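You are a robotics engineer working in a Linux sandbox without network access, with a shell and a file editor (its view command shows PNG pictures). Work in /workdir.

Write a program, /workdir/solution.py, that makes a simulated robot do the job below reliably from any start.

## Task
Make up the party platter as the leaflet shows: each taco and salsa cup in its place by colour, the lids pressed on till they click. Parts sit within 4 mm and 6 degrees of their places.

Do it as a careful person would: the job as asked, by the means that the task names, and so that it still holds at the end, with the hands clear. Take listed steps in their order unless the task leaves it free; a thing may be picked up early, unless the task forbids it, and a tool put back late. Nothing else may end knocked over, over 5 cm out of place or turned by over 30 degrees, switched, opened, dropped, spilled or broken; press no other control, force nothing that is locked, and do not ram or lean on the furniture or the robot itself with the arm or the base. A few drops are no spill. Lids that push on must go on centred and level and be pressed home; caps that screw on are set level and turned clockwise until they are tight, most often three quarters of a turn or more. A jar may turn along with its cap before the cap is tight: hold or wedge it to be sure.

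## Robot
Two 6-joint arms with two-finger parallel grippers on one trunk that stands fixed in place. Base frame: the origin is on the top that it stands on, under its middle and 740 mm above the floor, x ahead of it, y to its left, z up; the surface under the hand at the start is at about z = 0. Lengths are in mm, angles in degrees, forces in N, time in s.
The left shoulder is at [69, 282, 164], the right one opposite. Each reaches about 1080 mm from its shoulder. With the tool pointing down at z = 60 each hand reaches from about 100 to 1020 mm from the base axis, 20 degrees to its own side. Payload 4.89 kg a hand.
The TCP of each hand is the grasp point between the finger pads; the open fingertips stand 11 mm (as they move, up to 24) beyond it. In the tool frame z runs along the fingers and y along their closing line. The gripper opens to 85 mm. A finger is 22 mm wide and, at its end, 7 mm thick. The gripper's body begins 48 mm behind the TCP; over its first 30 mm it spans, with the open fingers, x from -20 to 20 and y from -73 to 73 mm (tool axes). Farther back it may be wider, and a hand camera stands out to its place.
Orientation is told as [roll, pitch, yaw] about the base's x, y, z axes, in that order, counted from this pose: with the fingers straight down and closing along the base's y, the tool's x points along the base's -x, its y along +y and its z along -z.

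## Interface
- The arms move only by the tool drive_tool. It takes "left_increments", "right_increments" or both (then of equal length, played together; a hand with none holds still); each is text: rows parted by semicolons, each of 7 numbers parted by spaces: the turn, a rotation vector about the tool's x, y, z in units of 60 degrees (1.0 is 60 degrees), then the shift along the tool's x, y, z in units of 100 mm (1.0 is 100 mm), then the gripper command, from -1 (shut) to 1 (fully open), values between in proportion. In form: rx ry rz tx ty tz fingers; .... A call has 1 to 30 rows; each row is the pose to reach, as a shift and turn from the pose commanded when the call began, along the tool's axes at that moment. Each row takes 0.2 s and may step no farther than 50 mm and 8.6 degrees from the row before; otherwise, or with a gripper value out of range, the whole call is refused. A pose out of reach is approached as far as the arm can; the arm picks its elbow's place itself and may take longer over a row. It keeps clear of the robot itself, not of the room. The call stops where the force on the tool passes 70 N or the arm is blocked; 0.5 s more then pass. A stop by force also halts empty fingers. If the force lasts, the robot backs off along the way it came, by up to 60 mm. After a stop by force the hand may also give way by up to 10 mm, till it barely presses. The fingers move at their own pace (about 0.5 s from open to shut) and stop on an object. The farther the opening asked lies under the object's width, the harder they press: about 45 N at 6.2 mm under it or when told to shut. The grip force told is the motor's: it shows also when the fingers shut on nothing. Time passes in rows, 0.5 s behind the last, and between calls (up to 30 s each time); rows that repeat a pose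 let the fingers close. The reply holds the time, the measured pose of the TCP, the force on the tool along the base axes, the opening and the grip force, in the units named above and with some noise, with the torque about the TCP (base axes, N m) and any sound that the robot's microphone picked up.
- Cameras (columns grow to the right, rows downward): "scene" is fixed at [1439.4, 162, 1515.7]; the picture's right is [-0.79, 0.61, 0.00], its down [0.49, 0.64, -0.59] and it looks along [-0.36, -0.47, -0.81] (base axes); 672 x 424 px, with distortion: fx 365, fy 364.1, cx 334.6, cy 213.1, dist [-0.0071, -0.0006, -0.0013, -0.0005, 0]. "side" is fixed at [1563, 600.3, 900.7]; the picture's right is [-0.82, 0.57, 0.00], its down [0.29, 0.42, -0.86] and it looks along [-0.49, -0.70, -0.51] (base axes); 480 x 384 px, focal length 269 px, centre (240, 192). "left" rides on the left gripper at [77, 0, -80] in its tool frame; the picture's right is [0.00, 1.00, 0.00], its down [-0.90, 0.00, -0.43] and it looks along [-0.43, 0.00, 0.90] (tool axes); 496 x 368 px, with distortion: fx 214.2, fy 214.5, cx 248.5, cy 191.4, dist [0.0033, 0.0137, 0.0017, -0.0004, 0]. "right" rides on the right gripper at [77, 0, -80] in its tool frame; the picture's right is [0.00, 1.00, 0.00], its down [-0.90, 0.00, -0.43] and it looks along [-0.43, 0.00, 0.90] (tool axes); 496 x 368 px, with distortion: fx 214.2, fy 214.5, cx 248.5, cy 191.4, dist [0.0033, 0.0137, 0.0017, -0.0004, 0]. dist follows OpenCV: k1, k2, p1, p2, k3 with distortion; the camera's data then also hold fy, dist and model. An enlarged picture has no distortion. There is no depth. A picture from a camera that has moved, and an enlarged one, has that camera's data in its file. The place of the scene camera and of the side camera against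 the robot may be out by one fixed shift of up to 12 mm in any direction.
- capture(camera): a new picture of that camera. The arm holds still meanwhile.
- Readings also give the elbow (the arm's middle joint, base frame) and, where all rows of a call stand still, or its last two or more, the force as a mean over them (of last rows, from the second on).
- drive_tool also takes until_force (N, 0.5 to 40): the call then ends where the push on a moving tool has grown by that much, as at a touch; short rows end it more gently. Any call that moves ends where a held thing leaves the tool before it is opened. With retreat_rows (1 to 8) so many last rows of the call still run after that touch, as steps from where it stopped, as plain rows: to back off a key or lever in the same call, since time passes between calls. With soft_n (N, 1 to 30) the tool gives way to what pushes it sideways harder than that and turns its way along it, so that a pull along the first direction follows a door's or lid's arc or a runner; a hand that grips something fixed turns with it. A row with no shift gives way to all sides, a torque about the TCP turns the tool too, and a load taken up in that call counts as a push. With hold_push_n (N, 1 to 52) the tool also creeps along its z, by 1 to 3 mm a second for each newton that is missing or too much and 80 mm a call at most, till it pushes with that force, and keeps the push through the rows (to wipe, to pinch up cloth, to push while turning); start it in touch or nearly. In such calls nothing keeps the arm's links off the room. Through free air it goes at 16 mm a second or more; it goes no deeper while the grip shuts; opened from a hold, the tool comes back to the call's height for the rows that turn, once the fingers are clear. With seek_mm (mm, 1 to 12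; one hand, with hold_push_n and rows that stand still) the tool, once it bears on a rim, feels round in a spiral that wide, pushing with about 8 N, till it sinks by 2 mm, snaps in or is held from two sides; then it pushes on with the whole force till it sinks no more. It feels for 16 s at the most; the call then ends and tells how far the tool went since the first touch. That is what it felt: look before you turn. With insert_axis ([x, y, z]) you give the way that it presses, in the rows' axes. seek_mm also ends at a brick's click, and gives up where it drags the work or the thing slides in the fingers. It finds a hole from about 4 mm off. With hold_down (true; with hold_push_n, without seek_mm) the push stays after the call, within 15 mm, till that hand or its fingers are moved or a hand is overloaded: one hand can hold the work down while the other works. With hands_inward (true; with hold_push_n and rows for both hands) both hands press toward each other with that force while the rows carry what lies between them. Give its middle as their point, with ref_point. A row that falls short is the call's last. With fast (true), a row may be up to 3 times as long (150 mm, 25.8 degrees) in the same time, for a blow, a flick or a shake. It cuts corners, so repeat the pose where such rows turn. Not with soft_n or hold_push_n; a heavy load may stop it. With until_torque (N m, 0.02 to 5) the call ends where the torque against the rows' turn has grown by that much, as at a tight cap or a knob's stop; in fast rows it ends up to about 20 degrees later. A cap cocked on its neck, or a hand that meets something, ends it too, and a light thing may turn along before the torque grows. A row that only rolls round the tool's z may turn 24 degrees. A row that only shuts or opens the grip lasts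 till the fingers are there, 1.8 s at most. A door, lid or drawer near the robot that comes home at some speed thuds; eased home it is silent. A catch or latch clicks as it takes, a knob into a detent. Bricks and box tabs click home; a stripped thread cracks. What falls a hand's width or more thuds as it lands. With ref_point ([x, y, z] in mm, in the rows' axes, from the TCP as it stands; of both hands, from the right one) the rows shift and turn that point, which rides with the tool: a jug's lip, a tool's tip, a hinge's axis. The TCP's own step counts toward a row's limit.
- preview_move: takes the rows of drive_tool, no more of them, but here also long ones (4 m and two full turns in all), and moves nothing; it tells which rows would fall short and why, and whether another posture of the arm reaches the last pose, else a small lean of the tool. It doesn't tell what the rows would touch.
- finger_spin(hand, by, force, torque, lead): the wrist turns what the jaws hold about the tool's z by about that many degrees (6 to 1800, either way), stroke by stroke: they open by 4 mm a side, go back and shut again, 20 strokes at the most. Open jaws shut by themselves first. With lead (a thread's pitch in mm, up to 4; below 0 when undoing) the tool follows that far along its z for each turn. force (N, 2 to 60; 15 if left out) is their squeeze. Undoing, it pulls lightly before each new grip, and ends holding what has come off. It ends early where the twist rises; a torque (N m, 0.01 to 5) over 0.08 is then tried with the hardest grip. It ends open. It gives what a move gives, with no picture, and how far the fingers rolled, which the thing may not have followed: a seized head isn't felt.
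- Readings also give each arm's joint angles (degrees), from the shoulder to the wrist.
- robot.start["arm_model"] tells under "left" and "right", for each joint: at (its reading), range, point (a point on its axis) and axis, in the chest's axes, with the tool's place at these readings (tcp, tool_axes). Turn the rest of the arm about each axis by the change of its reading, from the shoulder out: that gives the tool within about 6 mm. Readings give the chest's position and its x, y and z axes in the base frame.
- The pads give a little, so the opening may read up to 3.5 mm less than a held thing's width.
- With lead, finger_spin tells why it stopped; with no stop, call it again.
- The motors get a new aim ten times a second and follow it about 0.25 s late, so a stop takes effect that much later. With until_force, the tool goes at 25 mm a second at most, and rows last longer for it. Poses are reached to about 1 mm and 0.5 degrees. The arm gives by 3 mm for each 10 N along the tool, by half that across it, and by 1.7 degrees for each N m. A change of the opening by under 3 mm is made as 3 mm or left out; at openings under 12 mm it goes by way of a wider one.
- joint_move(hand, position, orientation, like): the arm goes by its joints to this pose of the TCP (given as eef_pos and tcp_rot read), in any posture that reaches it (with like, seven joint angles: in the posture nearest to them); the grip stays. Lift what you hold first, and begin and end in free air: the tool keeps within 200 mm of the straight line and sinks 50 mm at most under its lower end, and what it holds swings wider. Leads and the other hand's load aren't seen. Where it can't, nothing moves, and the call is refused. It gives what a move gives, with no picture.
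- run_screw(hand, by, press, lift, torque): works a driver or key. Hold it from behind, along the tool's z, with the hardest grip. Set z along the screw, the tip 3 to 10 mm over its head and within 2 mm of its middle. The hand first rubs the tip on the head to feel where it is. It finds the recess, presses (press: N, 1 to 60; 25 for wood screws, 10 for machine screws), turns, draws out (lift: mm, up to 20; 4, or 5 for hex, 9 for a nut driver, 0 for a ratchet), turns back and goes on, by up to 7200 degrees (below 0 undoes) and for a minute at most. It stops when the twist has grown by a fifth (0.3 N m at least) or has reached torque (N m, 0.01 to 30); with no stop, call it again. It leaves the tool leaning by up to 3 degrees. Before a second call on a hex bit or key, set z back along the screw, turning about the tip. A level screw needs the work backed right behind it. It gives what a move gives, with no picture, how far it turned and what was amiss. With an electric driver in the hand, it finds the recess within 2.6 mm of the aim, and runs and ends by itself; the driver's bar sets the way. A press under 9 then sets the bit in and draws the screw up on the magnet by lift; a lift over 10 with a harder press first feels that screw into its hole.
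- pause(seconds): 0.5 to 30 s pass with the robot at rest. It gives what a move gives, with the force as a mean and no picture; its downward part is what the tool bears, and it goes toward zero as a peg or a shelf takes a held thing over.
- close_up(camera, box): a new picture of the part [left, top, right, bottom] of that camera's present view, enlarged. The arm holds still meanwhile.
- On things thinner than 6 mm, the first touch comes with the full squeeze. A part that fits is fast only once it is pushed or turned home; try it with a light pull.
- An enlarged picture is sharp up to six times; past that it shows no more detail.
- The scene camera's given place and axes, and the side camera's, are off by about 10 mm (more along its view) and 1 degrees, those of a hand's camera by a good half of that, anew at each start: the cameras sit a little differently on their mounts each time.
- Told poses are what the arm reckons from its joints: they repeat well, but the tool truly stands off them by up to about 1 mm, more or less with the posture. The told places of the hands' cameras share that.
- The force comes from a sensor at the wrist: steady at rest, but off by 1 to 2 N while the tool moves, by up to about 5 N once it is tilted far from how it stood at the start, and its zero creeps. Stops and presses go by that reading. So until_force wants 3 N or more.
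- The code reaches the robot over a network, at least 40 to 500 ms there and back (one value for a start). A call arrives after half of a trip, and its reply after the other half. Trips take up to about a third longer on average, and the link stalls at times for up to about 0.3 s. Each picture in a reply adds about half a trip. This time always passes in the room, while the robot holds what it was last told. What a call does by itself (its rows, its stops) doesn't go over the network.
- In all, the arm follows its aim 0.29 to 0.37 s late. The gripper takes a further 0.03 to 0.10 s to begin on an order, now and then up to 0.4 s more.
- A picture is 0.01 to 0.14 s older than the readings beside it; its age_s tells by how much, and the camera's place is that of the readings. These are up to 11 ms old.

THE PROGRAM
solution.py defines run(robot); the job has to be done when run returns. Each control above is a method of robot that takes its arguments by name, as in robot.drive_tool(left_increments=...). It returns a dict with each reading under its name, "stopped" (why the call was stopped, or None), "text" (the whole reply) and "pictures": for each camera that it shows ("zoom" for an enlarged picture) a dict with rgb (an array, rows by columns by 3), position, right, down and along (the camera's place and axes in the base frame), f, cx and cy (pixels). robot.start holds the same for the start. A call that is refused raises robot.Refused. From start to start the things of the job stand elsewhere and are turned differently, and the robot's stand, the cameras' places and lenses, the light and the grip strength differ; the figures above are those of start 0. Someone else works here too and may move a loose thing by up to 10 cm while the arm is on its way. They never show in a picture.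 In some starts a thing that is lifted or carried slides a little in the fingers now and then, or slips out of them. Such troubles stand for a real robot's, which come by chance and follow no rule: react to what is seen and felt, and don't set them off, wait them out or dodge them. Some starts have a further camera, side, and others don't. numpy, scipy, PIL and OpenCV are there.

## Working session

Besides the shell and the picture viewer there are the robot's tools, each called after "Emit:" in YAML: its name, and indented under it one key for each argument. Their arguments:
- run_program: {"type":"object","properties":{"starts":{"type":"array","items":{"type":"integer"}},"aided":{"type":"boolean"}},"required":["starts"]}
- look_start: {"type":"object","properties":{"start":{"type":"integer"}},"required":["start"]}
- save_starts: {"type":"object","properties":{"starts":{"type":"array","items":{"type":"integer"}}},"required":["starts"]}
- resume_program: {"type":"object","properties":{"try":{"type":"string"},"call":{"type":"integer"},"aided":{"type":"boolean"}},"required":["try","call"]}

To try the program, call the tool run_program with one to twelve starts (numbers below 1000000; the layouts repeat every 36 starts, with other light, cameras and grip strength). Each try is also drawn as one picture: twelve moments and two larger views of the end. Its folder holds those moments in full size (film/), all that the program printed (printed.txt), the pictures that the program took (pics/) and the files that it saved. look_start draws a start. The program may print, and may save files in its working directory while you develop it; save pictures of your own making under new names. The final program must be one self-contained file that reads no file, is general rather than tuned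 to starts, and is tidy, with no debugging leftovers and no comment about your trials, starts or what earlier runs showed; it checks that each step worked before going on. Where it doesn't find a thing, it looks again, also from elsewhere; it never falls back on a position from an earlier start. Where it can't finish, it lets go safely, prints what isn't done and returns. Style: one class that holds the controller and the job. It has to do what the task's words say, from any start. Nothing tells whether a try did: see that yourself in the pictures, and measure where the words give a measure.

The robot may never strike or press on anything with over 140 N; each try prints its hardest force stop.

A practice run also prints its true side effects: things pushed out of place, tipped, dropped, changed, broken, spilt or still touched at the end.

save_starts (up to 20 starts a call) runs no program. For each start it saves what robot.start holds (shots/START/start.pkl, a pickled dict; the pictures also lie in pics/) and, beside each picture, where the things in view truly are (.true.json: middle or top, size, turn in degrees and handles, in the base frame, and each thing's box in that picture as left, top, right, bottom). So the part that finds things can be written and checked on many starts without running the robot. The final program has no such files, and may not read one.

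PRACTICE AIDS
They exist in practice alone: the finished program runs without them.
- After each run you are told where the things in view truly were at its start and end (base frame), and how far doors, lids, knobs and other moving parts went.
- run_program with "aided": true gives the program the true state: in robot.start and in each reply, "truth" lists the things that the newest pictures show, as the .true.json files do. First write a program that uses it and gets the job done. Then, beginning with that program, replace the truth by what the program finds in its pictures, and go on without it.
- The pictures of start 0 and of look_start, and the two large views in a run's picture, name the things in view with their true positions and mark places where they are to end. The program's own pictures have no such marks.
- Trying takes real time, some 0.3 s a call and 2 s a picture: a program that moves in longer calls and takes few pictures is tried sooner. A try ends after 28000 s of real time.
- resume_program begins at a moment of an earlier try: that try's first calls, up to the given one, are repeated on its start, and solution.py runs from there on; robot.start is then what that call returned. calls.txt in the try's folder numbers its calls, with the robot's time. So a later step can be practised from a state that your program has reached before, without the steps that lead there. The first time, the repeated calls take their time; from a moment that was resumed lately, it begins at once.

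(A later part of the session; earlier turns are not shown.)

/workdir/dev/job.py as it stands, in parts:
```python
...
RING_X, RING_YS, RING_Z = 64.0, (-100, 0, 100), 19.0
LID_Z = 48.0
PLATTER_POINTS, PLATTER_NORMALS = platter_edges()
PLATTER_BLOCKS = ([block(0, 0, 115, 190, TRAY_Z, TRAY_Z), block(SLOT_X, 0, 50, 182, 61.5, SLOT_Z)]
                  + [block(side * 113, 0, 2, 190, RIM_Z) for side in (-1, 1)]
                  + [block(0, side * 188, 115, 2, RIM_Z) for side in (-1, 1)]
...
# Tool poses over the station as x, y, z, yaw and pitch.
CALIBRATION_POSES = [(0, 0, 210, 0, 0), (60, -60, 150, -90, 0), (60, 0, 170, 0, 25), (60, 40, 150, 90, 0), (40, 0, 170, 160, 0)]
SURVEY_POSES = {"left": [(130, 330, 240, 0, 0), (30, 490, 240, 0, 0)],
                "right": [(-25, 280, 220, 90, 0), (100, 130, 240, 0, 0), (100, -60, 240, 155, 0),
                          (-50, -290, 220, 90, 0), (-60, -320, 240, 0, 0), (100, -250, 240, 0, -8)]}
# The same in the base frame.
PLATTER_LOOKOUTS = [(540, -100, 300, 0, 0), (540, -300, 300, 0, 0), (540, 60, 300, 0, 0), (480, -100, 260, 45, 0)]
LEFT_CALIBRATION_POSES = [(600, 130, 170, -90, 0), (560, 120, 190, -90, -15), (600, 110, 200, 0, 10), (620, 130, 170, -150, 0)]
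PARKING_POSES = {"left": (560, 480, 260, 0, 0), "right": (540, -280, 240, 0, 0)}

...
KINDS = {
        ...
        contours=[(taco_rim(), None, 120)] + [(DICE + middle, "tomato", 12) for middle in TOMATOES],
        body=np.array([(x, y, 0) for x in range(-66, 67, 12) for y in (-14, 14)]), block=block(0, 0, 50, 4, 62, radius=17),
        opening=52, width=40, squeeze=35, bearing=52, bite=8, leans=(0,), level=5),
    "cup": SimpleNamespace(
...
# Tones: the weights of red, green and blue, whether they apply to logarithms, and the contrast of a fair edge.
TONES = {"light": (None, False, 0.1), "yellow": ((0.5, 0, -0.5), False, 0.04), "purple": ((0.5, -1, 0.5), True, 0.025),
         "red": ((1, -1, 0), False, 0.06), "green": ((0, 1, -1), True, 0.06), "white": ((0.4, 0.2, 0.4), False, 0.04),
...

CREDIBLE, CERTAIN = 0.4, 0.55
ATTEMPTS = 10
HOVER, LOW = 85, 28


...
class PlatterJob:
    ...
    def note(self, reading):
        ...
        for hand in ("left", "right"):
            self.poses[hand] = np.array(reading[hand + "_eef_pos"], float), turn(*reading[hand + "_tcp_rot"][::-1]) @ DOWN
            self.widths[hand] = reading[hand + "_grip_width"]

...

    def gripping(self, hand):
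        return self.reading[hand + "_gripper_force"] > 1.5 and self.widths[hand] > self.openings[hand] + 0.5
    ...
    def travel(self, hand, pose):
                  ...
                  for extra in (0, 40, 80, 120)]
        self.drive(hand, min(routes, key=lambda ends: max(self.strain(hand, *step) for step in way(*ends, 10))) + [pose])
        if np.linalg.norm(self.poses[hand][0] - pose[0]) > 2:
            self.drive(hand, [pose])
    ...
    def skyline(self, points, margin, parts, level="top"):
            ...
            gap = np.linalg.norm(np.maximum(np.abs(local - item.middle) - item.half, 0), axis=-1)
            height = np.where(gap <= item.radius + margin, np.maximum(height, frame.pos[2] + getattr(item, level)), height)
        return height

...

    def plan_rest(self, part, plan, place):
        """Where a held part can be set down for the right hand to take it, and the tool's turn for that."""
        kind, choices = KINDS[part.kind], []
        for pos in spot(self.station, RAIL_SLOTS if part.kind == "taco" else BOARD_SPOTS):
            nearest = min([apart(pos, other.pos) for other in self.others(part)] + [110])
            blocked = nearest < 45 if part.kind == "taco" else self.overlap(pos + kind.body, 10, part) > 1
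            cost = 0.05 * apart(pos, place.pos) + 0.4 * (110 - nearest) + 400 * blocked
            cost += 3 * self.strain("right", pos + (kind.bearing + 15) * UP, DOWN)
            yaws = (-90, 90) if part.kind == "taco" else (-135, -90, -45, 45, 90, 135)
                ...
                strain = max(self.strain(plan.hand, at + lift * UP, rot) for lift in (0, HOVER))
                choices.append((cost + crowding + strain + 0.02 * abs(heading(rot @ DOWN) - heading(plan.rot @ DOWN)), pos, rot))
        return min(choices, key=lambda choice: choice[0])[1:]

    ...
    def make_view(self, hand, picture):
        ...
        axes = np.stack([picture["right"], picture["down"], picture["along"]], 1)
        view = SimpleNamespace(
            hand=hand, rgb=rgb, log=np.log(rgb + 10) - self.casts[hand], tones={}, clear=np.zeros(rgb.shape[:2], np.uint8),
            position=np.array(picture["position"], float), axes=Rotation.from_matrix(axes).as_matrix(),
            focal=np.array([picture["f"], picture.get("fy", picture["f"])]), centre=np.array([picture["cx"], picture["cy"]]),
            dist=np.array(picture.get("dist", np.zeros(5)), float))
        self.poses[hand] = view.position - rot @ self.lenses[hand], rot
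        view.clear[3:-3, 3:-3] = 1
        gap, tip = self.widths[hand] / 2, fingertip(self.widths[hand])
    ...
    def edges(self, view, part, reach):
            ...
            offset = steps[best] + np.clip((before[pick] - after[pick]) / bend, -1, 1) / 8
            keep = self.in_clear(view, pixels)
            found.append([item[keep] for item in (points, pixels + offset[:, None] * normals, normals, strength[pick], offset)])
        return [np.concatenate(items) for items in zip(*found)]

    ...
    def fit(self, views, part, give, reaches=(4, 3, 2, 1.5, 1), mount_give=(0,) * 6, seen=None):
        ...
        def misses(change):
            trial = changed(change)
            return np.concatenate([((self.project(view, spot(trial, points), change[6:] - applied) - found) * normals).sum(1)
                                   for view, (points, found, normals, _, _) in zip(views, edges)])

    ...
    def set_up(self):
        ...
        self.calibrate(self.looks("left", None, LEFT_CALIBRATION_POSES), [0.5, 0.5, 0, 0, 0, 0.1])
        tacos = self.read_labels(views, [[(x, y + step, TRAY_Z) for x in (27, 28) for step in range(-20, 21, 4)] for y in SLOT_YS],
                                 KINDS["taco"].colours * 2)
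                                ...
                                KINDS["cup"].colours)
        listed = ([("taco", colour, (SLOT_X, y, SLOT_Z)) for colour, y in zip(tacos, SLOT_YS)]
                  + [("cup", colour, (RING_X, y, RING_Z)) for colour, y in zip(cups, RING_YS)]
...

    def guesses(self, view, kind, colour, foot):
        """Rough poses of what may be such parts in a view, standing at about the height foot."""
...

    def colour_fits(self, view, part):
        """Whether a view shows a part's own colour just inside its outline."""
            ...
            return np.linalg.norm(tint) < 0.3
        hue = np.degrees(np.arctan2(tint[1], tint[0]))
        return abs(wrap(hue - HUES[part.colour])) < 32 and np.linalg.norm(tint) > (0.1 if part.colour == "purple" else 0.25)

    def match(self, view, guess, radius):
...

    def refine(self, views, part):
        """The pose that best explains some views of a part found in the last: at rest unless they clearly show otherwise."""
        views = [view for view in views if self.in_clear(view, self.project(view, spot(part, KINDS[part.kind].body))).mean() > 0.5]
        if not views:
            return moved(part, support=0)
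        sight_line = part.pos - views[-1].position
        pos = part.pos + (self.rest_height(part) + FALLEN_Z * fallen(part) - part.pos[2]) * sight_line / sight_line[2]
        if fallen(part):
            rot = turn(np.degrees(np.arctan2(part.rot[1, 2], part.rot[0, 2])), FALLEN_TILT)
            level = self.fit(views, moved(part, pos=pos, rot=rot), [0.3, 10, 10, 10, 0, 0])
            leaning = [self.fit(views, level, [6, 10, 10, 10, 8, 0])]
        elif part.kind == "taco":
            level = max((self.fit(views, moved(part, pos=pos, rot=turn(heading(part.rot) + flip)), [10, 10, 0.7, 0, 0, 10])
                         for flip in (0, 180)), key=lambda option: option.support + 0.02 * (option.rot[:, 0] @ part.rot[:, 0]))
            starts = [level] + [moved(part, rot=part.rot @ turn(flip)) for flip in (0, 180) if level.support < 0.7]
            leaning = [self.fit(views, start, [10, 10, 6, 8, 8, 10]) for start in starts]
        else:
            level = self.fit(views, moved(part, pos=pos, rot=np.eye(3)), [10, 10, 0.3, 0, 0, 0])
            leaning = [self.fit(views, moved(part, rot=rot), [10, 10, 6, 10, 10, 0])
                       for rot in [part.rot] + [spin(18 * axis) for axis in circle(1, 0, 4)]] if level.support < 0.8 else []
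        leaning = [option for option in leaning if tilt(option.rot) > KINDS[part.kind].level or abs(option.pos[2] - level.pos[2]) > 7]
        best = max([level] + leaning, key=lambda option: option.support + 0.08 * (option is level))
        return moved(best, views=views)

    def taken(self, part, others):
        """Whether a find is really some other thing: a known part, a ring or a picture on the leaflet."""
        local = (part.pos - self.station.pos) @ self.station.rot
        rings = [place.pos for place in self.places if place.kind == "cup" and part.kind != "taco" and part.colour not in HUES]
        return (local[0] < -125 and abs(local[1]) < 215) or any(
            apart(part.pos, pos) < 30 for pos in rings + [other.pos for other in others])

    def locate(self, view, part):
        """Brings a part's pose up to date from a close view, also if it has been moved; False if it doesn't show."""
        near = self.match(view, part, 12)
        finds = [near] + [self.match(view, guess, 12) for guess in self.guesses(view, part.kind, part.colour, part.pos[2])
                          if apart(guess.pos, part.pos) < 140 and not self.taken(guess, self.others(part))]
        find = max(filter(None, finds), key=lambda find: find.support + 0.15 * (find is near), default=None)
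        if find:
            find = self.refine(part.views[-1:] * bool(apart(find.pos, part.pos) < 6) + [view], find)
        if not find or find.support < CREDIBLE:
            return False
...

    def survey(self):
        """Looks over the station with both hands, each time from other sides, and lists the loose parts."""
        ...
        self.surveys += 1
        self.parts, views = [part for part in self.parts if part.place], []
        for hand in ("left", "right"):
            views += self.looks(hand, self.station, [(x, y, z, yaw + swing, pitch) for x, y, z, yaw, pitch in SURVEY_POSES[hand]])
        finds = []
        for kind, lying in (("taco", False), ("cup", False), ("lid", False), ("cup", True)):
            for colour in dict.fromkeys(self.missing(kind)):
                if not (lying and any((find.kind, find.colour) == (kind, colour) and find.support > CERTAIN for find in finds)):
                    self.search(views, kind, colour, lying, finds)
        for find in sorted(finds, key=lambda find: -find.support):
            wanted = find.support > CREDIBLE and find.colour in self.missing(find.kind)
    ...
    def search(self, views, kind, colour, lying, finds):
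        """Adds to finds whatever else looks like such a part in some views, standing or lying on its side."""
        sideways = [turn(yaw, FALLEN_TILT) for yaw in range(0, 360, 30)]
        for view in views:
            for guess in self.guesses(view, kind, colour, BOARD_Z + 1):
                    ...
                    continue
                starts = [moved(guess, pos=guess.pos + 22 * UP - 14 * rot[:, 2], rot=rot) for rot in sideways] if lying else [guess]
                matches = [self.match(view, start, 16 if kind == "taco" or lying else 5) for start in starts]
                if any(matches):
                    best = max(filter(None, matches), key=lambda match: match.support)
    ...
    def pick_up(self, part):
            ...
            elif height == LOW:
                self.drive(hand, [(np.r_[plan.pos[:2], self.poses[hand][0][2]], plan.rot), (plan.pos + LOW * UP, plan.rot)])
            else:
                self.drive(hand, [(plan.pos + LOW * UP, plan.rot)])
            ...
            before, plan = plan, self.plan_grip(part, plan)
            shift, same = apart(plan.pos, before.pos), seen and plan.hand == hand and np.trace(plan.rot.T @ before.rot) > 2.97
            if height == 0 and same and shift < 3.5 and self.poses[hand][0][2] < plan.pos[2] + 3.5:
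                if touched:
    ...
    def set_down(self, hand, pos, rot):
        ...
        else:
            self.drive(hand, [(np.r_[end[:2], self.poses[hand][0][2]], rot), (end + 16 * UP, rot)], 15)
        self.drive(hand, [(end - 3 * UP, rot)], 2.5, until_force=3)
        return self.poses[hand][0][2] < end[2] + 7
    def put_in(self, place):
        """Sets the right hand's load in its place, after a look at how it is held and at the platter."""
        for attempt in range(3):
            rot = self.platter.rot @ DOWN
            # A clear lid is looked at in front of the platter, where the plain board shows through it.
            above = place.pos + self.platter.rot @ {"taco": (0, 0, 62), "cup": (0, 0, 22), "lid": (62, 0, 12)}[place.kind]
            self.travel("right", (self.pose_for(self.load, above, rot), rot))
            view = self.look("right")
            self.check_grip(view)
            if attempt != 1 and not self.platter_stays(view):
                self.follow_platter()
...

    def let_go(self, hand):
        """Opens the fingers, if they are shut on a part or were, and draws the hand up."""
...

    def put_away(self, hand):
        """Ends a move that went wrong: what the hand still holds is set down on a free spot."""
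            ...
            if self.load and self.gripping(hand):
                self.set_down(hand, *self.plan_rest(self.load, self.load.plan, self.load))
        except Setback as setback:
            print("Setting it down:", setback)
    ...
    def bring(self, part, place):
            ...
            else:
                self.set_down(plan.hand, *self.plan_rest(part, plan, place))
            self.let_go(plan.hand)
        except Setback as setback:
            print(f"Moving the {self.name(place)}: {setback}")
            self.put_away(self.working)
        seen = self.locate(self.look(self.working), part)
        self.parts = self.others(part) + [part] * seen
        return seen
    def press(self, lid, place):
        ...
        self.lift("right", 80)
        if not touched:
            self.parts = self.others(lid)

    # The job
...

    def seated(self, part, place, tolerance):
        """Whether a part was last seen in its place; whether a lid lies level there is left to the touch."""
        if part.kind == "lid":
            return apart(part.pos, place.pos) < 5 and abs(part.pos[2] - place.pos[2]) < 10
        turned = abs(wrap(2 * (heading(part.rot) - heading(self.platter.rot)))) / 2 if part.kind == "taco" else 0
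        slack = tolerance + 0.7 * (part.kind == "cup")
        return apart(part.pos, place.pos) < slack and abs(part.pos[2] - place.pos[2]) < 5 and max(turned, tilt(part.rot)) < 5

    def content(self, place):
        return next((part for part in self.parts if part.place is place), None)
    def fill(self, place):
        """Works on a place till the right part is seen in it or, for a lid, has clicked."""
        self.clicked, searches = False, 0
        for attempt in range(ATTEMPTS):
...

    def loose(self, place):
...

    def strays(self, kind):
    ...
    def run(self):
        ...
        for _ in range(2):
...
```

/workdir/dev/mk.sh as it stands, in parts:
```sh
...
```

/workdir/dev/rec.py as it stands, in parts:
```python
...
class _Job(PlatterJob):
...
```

```bash
cd /workdir/dev; python3 - <<'E'
s=open('job.py').read()
def rep(a,b,n=1):
    global s
    assert s.count(a)==n,(s.count(a),a)
    s=s.replace(a,b)
# --- behaviour
rep('''    def plan_rest(self, part, plan, place):
        """Where a held part can be set down for the right hand to take it, and the tool's turn for that."""
        kind, choices = KINDS[part.kind], []
        for pos in spot(self.station, RAIL_SLOTS if part.kind == "taco" else BOARD_SPOTS):
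            nearest = min([apart(pos, other.pos) for other in self.others(part)] + [110])
            blocked = nearest < 45 if part.kind == "taco" else self.overlap(pos + kind.body, 10, part) > 1
            cost = 0.05 * apart(pos, place.pos) + 0.4 * (110 - nearest) + 400 * blocked
''','''    def plan_rest(self, part, goal, tried):
        """A spot near a goal, away from those tried, where the right hand can take a part; the tool's turn there."""
        kind, plan, choices = KINDS[part.kind], part.plan, []
        for pos in spot(self.station, RAIL_SLOTS if part.kind == "taco" else BOARD_SPOTS):
            nearest = min([apart(pos, other.pos) for other in self.others(part)] + [110])
            blocked = nearest < 45 if part.kind == "taco" else self.overlap(pos + kind.body, 10, part) > 1
            blocked = blocked or any(apart(pos, other) < 1.4 * kind.width for other in tried)
            cost = 0.05 * apart(pos, goal) + 0.4 * (110 - nearest) + 400 * blocked
''')
rep('''                choices.append((cost + crowding + strain + 0.02 * abs(heading(rot @ DOWN) - heading(plan.rot @ DOWN)), pos, rot))
''','''                twist = abs(attitude(rot)[0] - attitude(plan.rot)[0])
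                choices.append((cost + crowding + strain + 0.02 * twist, pos, rot))
''')
rep('''    def let_go(self, hand):''','''    def put_aside(self, hand, goal):
        """Sets the load down on a free spot near a goal; where something holds it up, on another."""
        tried = []
        for _ in range(4):
            pos, rot = self.plan_rest(self.load, goal, tried)
            if self.set_down(hand, pos, rot):
                return
            tried.append(pos)

    def let_go(self, hand):''')
rep('''                self.set_down(hand, *self.plan_rest(self.load, self.load.plan, self.load))
''','''                self.put_aside(hand, self.poses[hand][0])
''')
rep('''                self.set_down(plan.hand, *self.plan_rest(part, plan, place))
''','''                self.put_aside(plan.hand, place.pos)
''')
rep("def put_away(self, hand):","def recover(self, hand):")
rep("self.put_away(","self.recover(",2)
rep('''        seen = self.locate(self.look(self.working), part)
        self.parts''','''        seen = self.find_again(self.working, part)
        self.parts''')
rep('''    def survey(self):''','''    def find_again(self, hand, part):
        """Looks for a part round its last pose, from where a hand is and then from other sides."""
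        if self.locate(self.look(hand), part):
            return True
        frame = moved(self.station, pos=part.pos * [1, 1, 0])
        return any(self.locate(view, part) for pose in SECOND_LOOKS for view in self.looks(hand, frame, [pose]))

    def survey(self):''')
rep('''# The same in the base frame.''','''# The same over a part.
SECOND_LOOKS = [(0, 0, 170, 60, 0), (0, 0, 170, -60, 0), (-30, 0, 200, 0, 0)]
# The same in the base frame.''')
rep('''        self.parts, views = [part for part in self.parts if part.place], []
        for hand in ("left", "right"):
            views += self.looks(hand, self.station, [(x, y, z, yaw + swing, pitch) for x, y, z, yaw, pitch in SURVEY_POSES[hand]])
        finds = []
''','''        views, finds = [], []
        for hand, poses in SURVEY_POSES.items():
            views += self.looks(hand, self.station, np.add(poses, (0, 0, 0, swing, 0)))
        self.parts = [part for part in self.parts if part.place or self.taken(part, [])]
''')
rep('''        if not touched:
            self.parts = self.others(lid)
''','''        self.parts = self.others(lid) + [lid] * touched
''')
old=s[s.index("        self.clicked, searches = False, 0"):s.index("    def loose(self, place):")]
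rep(old,'''        self.clicked, last_survey = False, self.surveys + 4
        for attempt in range(ATTEMPTS):
            if attempt in (3, 6) or place.colour in self.missing(place.kind) and self.surveys < last_survey:
                self.survey()
            while not self.loose(place) and self.surveys < last_survey:
                self.survey()
            if not self.loose(place):
                return
            part = min(self.loose(place), key=lambda part: apart(part.pos, place.pos))
            seen = self.bring(part, place)
            seated = self.seated(part, place, min(2.2 + 0.4 * attempt, 3.3))
            if place.kind == "lid" and seated and not self.clicked:
                self.press(part, place)
            if self.clicked if place.kind == "lid" else seen and seated:
                part.place, self.parts = place, self.others(part) + [part]
                return

''')
# --- layout
rep('''CALIBRATION_POSES = [(0, 0, 210, 0, 0), (60, -60, 150, -90, 0), (60, 0, 170, 0, 25), (60, 40, 150, 90, 0), (40, 0, 170, 160, 0)]''','''CALIBRATION_POSES = [(0, 0, 210, 0, 0), (60, -60, 150, -90, 0), (60, 0, 170, 0, 25), (60, 40, 150, 90, 0),
                     (40, 0, 170, 160, 0)]''')
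rep(''' (600, 110, 200, 0, 10), (620, 130, 170, -150, 0)]''',''' (600, 110, 200, 0, 10),
                          (620, 130, 170, -150, 0)]''')
rep('''for y in (-14, 14)]), block=block''','''for y in (-14, 14)]),
        block=block''')
old=s[s.index("TONES = {"):s.index("HUES = ")]
rep(old,'''TONES = {"light": (None, False, 0.1), "clear": ((0.5, 0, 0.5), False, 0.015), "rim": ((0.3, 0, 0.7), False, 0.04),
         "yellow": ((0.5, 0, -0.5), False, 0.04), "purple": ((0.5, -1, 0.5), True, 0.025),
         "red": ((1, -1, 0), False, 0.06), "green": ((0, 1, -1), True, 0.06),
         "white": ((0.4, 0.2, 0.4), False, 0.04), "tomato": ((1, -1.3, 0.3), False, 0.06)}
''')
rep('''            self.poses[hand] = np.array(reading[hand + "_eef_pos"], float), turn(*reading[hand + "_tcp_rot"][::-1]) @ DOWN
''','''            roll, pitch, yaw = reading[hand + "_tcp_rot"]
            self.poses[hand] = np.array(reading[hand + "_eef_pos"], float), turn(yaw, pitch, roll) @ DOWN
''')
rep('''        self.drive(hand, min(routes, key=lambda ends: max(self.strain(hand, *step) for step in way(*ends, 10))) + [pose])
''','''        route = min(routes, key=lambda ends: max(self.strain(hand, *step) for step in way(*ends, 10)))
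        self.drive(hand, route + [pose])
''')
rep('''            height = np.where(gap <= item.radius + margin, np.maximum(height, frame.pos[2] + getattr(item, level)), height)
''','''            height = np.maximum(height, np.where(gap <= item.radius + margin, frame.pos[2] + getattr(item, level), 0))
''')
old=s[s.index("        view = SimpleNamespace(\n            hand=hand"):s.index("        self.poses[hand] = view.position")]
rep(old,'''        view = SimpleNamespace(
            hand=hand, rgb=rgb, log=np.log(rgb + 10) - self.casts[hand], tones={},
            position=np.array(picture["position"], float), axes=Rotation.from_matrix(axes).as_matrix(),
            focal=np.array([picture["f"], picture.get("fy", picture["f"])]),
            centre=np.array([picture["cx"], picture["cy"]]), dist=np.array(picture.get("dist", np.zeros(5)), float),
            clear=np.zeros(rgb.shape[:2], np.uint8))
''')
rep('''            keep = self.in_clear(view, pixels)
            found.append([item[keep] for item in (points, pixels + offset[:, None] * normals, normals, strength[pick], offset)])
''','''            keep, edge = self.in_clear(view, pixels), pixels + offset[:, None] * normals
            found.append([item[keep] for item in (points, edge, normals, strength[pick], offset)])
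''')
rep('''            trial = changed(change)
            return np.concatenate([((self.project(view, spot(trial, points), change[6:] - applied) - found) * normals).sum(1)
''','''            trial, nudge = changed(change), change[6:] - applied
            return np.concatenate([((self.project(view, spot(trial, points), nudge) - found) * normals).sum(1)
''')
old=s[s.index("        tacos = self.read_labels("):s.index("        listed = (")]
rep(old,'''        tacos = self.read_labels(views, SLOT_LABELS, KINDS["taco"].colours * 2)
        cups = self.read_labels(views, RING_LABELS, KINDS["cup"].colours)
''')
rep('''LID_Z = 48.0
''','''LID_Z = 48.0
SLOT_LABELS = [[(x, y + step, TRAY_Z) for x in (27, 28) for step in range(-20, 21, 4)] for y in SLOT_YS]
RING_LABELS = [[(x, y + end, TRAY_Z) for x in range(98, 107) for end in (-22, 22)] for y in RING_YS]
''')
old=s[s.index("    def guesses(self, view, kind, colour, foot):"):s.index("    def colour_fits(self")]
rep(old,'''    def lettuce_strips(self, view, z):
        """The middle and the heading, either way round, of each strip of lettuce that a view shows near height z."""
        log, clear, grid = self.flatten(view, view.log, z, CELL)
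        red, blue = log[..., 0] - log[..., 1], log[..., 2] - log[..., 1]
        lettuce = np.uint8((red < -0.08) & (blue < -0.42) & (blue < 1.6 * red)) * clear
        lettuce = cv2.morphologyEx(lettuce, cv2.MORPH_OPEN, np.ones((2, 2)))
        joined = cv2.dilate(lettuce, cv2.getStructuringElement(cv2.MORPH_ELLIPSE, (15, 15)))
        count, labels = cv2.connectedComponents(joined)
        for blob in (grid[labels * lettuce == label] for label in range(1, count)):
            if len(blob) * CELL ** 2 > 200:
                axis = np.r_[np.linalg.eigh(np.cov(blob[:, :2].T))[1][:, 1], 0]
                along = (blob - blob.mean(0)) @ axis
                for flip in (0, 180) if 55 < np.ptp(along) < 150 else ():
                    yield (blob.mean(0) + axis * (along.min() + along.max()) / 2,
                           np.degrees(np.arctan2(axis[1], axis[0])) + flip)

    def discs(self, view, tone, radius, z):
        """The middles of the likeliest discs of a tone and radius that a view shows near height z."""
        image, clear, grid = self.flatten(view, self.tone(view, tone), z, CELL)
        slope = np.stack(np.gradient(cv2.GaussianBlur(image, (0, 0), 0.7)), -1)
        size = np.linalg.norm(slope, axis=-1, keepdims=True)
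        offsets = np.stack(np.mgrid[-24:25, -24:25], -1) * CELL
        band = np.exp(-0.5 * ((np.linalg.norm(offsets, axis=-1, keepdims=True) - radius) / 2) ** 2)
        field, stencil = unit(slope), -unit(offsets)
        if tone == "clear":
            # Doubling the angles makes an edge count whichever side is the brighter.
            field, stencil = (np.stack([v[..., 0] ** 2 - v[..., 1] ** 2, 2 * v[..., 0] * v[..., 1]], -1)
                              for v in (field, stencil))
        field *= size / (size + TONES[tone][2]) * clear[..., None]
        match = cv2.matchTemplate(np.float32(field), np.float32(stencil * band / band.sum()), cv2.TM_CCORR)
        for _ in range(8):
            row, column = np.unravel_index(match.argmax(), match.shape)
            if match[row, column] < 0.22:
                return
            yield grid[row + 24, column + 24]
            cv2.circle(match, (int(column), int(row)), 20, 0, -1)

    def guesses(self, view, kind, colour, foot):
        """Rough poses of what may be such parts in a view, standing at about the height foot."""
        if kind == "taco":
            return [thing(kind, colour, pos - 47 * UP, turn(yaw)) for pos, yaw in self.lettuce_strips(view, foot + 47)]
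        tone, radius, height = (colour, 24, 28) if kind == "cup" else ("clear", 29, 6)
        return [thing(kind, colour, pos - height * UP) for pos in self.discs(view, tone, radius, foot + height)]

''')
rep('''        hue = np.degrees(np.arctan2(tint[1], tint[0]))
        return abs(wrap(hue - HUES[part.colour])) < 32 and np.linalg.norm(tint) > (0.1 if part.colour == "purple" else 0.25)
''','''        hue, least = np.degrees(np.arctan2(tint[1], tint[0])), 0.1 if part.colour == "purple" else 0.25
        return abs(wrap(hue - HUES[part.colour])) < 32 and np.linalg.norm(tint) > least
''')
old=s[s.index("    def refine(self, views, part):"):s.index("    def find_again(self")]
rep(old,'''    def refine(self, views, part):
        """The pose that best explains some views of a part, found in the last: at rest unless it clearly leans."""
        kind = KINDS[part.kind]
        views = [view for view in views if self.in_clear(view, self.project(view, spot(part, kind.body))).mean() > 0.5]
        if not views:
            return moved(part, support=0)
        sight_line = part.pos - views[-1].position
        pos = part.pos + (self.rest_height(part) + FALLEN_Z * fallen(part) - part.pos[2]) * sight_line / sight_line[2]
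        if fallen(part):
            rot = turn(np.degrees(np.arctan2(part.rot[1, 2], part.rot[0, 2])), FALLEN_TILT)
            level = self.fit(views, moved(part, pos=pos, rot=rot), [0.3, 10, 10, 10, 0, 0])
            leaning = [self.fit(views, level, [6, 10, 10, 10, 8, 0])]
        elif part.kind == "taco":
            starts = [moved(part, pos=pos, rot=turn(heading(part.rot) + flip)) for flip in (0, 180)]
            level = max((self.fit(views, start, [10, 10, 0.7, 0, 0, 10]) for start in starts),
                        key=lambda option: option.support + 0.02 * (option.rot[:, 0] @ part.rot[:, 0]))
            starts = [level] + [moved(part, rot=part.rot @ turn(flip)) for flip in (0, 180) if level.support < 0.7]
            leaning = [self.fit(views, start, [10, 10, 6, 8, 8, 10]) for start in starts]
        else:
            level = self.fit(views, moved(part, pos=pos, rot=np.eye(3)), [10, 10, 0.3, 0, 0, 0])
            rots = [part.rot] + [spin(18 * axis) for axis in circle(1, 0, 4)] if level.support < 0.8 else []
            leaning = [self.fit(views, moved(part, rot=rot), [10, 10, 6, 10, 10, 0]) for rot in rots]
        leaning = [one for one in leaning if tilt(one.rot) > kind.level or abs(one.pos[2] - level.pos[2]) > 7]
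        best = max([level] + leaning, key=lambda option: option.support + 0.08 * (option is level))
        return moved(best, views=views)

    def taken(self, part, others):
        """Whether a find may really be some other thing: a known part, a ring or a picture on the leaflet."""
        local = (part.pos - self.station.pos) @ self.station.rot
        if part.kind != "taco" and part.colour not in HUES:
            others = others + [place for place in self.places if place.kind == "cup"]
        return (local[0] < -125 and abs(local[1]) < 215) or any(apart(part.pos, other.pos) < 30 for other in others)

    def locate(self, view, part):
        """Brings a part's pose up to date from a close view, also if it has been moved; False if it doesn't show."""
        near = self.match(view, part, 12)
        finds = [self.match(view, guess, 12) for guess in self.guesses(view, part.kind, part.colour, part.pos[2])
                 if apart(guess.pos, part.pos) < 140 and not self.taken(guess, self.others(part))]
        find = max(filter(None, [near] + finds), key=lambda find: find.support + 0.15 * (find is near), default=None)
        if find:
            find = self.refine(part.views[-1:] * bool(apart(find.pos, part.pos) < 6) + [view], find)
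        if not find or find.support < CREDIBLE:
            return False
        part.pos, part.rot, part.support, part.views = find.pos, find.rot, find.support, find.views
        return True

''')
rep('''                if not (lying and any((find.kind, find.colour) == (kind, colour) and find.support > CERTAIN for find in finds)):
                    self.search(views, kind, colour, lying, finds)
''','''                found = [(find.kind, find.colour) for find in finds if find.support > CERTAIN]
                if not (lying and (kind, colour) in found):
                    self.search(views, kind, colour, lying, finds)
''')
rep('''                starts = [moved(guess, pos=guess.pos + 22 * UP - 14 * rot[:, 2], rot=rot) for rot in sideways] if lying else [guess]
                matches = [self.match(view, start, 16 if kind == "taco" or lying else 5) for start in starts]
''','''                starts = [moved(guess, pos=guess.pos + 22 * UP - 14 * rot[:, 2], rot=rot) for rot in sideways]
                matches = [self.match(view, start, radius) for start in starts or [guess]]
''')
rep('''        sideways = [turn(yaw, FALLEN_TILT) for yaw in range(0, 360, 30)]
''','''        sideways = [turn(yaw, FALLEN_TILT) for yaw in range(0, 360, 30) if lying]
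        radius = 16 if kind == "taco" or lying else 5
''')
rep('''                self.drive(hand, [(np.r_[plan.pos[:2], self.poses[hand][0][2]], plan.rot), (plan.pos + LOW * UP, plan.rot)])
''','''                self.line_up(hand, plan.pos + LOW * UP, plan.rot)
''')
rep('''            self.drive(hand, [(np.r_[end[:2], self.poses[hand][0][2]], rot), (end + 16 * UP, rot)], 15)
''','''            self.line_up(hand, end + 16 * UP, rot, 15)
''')
rep('''    def gripping(self, hand):''','''    def line_up(self, hand, pos, rot, step=20.0):
        """Moves sideways till it is over a pose, then straight down to it."""
        self.drive(hand, [(np.r_[pos[:2], self.poses[hand][0][2]], rot), (pos, rot)], step)

    def gripping(self, hand):''')
rep('''            shift, same = apart(plan.pos, before.pos), seen and plan.hand == hand and np.trace(plan.rot.T @ before.rot) > 2.97
''','''            same = seen and plan.hand == hand and np.trace(plan.rot.T @ before.rot) > 2.97
            shift = apart(plan.pos, before.pos)
''')
rep('''        for attempt in range(3):
            rot = self.platter.rot @ DOWN
            # A clear lid is looked at in front of the platter, where the plain board shows through it.
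            above = place.pos + self.platter.rot @ {"taco": (0, 0, 62), "cup": (0, 0, 22), "lid": (62, 0, 12)}[place.kind]
            self.travel("right", (self.pose_for(self.load, above, rot), rot))
''','''        # A clear lid is looked at in front of the platter, where the plain board shows through it.
        offset = {"taco": (0, 0, 62), "cup": (0, 0, 22), "lid": (62, 0, 12)}[place.kind]
        for attempt in range(3):
            rot = self.platter.rot @ DOWN
            self.travel("right", (self.pose_for(self.load, place.pos + self.platter.rot @ offset, rot), rot))
''')
old=s[s.index("    def seated(self, part, place, tolerance):"):s.index("    def content(self, place):")]
rep(old,'''    def seated(self, part, place, tolerance):
        """Whether a part is in its place as far as is known; whether a lid lies level there is left to the touch."""
        off, above = apart(part.pos, place.pos), abs(part.pos[2] - place.pos[2])
        if part.kind == "lid":
            return off < 5 and above < 10
        turned = abs(wrap(2 * (heading(part.rot) - heading(self.platter.rot)))) / 2 if part.kind == "taco" else 0
        return off < tolerance + 0.7 * (part.kind == "cup") and above < 5 and max(turned, tilt(part.rot)) < 5

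''')
rep('''        return [part for part in self.parts if (part.kind, part.colour) == (place.kind, place.colour) and not part.place]
''','''        return [part for part in self.parts if self.name(part) == self.name(place) and not part.place]
''')
rep('''"""Looks over the platter; returns the placed parts of a kind that neither of two views shows in their places."""''','''"""Looks over the platter; returns the placed parts of a kind that neither of two views shows in place."""''')
rep('''"""Follows the leaflet's steps, and once more if something is left; tacos can slide, so they are checked last."""''','''"""Follows the leaflet's steps, twice if something is left; tacos can slide, so they are checked again last."""''')
rep('''CREDIBLE, CERTAIN = 0.4, 0.55
ATTEMPTS = 10
HOVER, LOW = 85, 28
''','''CELL = 1.5  # grid of a picture that is laid flat to look for parts
CREDIBLE, CERTAIN = 0.4, 0.55  # shares of an outline that pictures bear out
HOVER, LOW = 85, 28  # heights over a grip at which the hand stops to look
ATTEMPTS = 10  # moves for one place
''')
open('job.py','w').write(s)
E
awk 'length>120{print FNR": "$0}' job.py; sed -i 's/^    def set_down(s, hand, pos, rot):/    def set_down(s, hand, pos, rot):/' rec.py; sh mk.sh; python3 t16.py
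```

```text
_start2 9.5s [[], [], []] []
_start6 11.9s [[], [], []] ['taco purple e2 T8/8 s0.67 y0']
_start0 15.2s [[], [], []] []
start10 15.2s [[], [], []] ['lid None e1 T13/15 s0.67 y-0', 'cup white e0 T77/78 s0.50 y-3']
start12 9.3s [[], [], []] ['lid None e2 T11/14 s0.68 y0']
start17 10.3s [[], [], []] []
start18 8.8s [[], [], []] []
_start4 15.6s [[], [], []] []
start37 8.5s [[], [], []] []
start39 11.5s [[], [], []] []
start41 8.6s [[], [], []] []
start43 11.3s [[], ['green'], []] ['taco purple e3 T0/0 s0.58 y1']
start45 11.3s [[], [], []] []
start47 14.4s [[], ['green'], []] []
start49 12.5s [[], [], []] ['cup green e2 T0/0 s0.47 y0']
start51 8.1s [[], [], []] ['lid None e1 T23/25 s0.61 y0']
start55 8.0s [[], [], []] ['lid None e1 T13/15 s0.62 y0']
start56 8.9s [[], [], []] []
```

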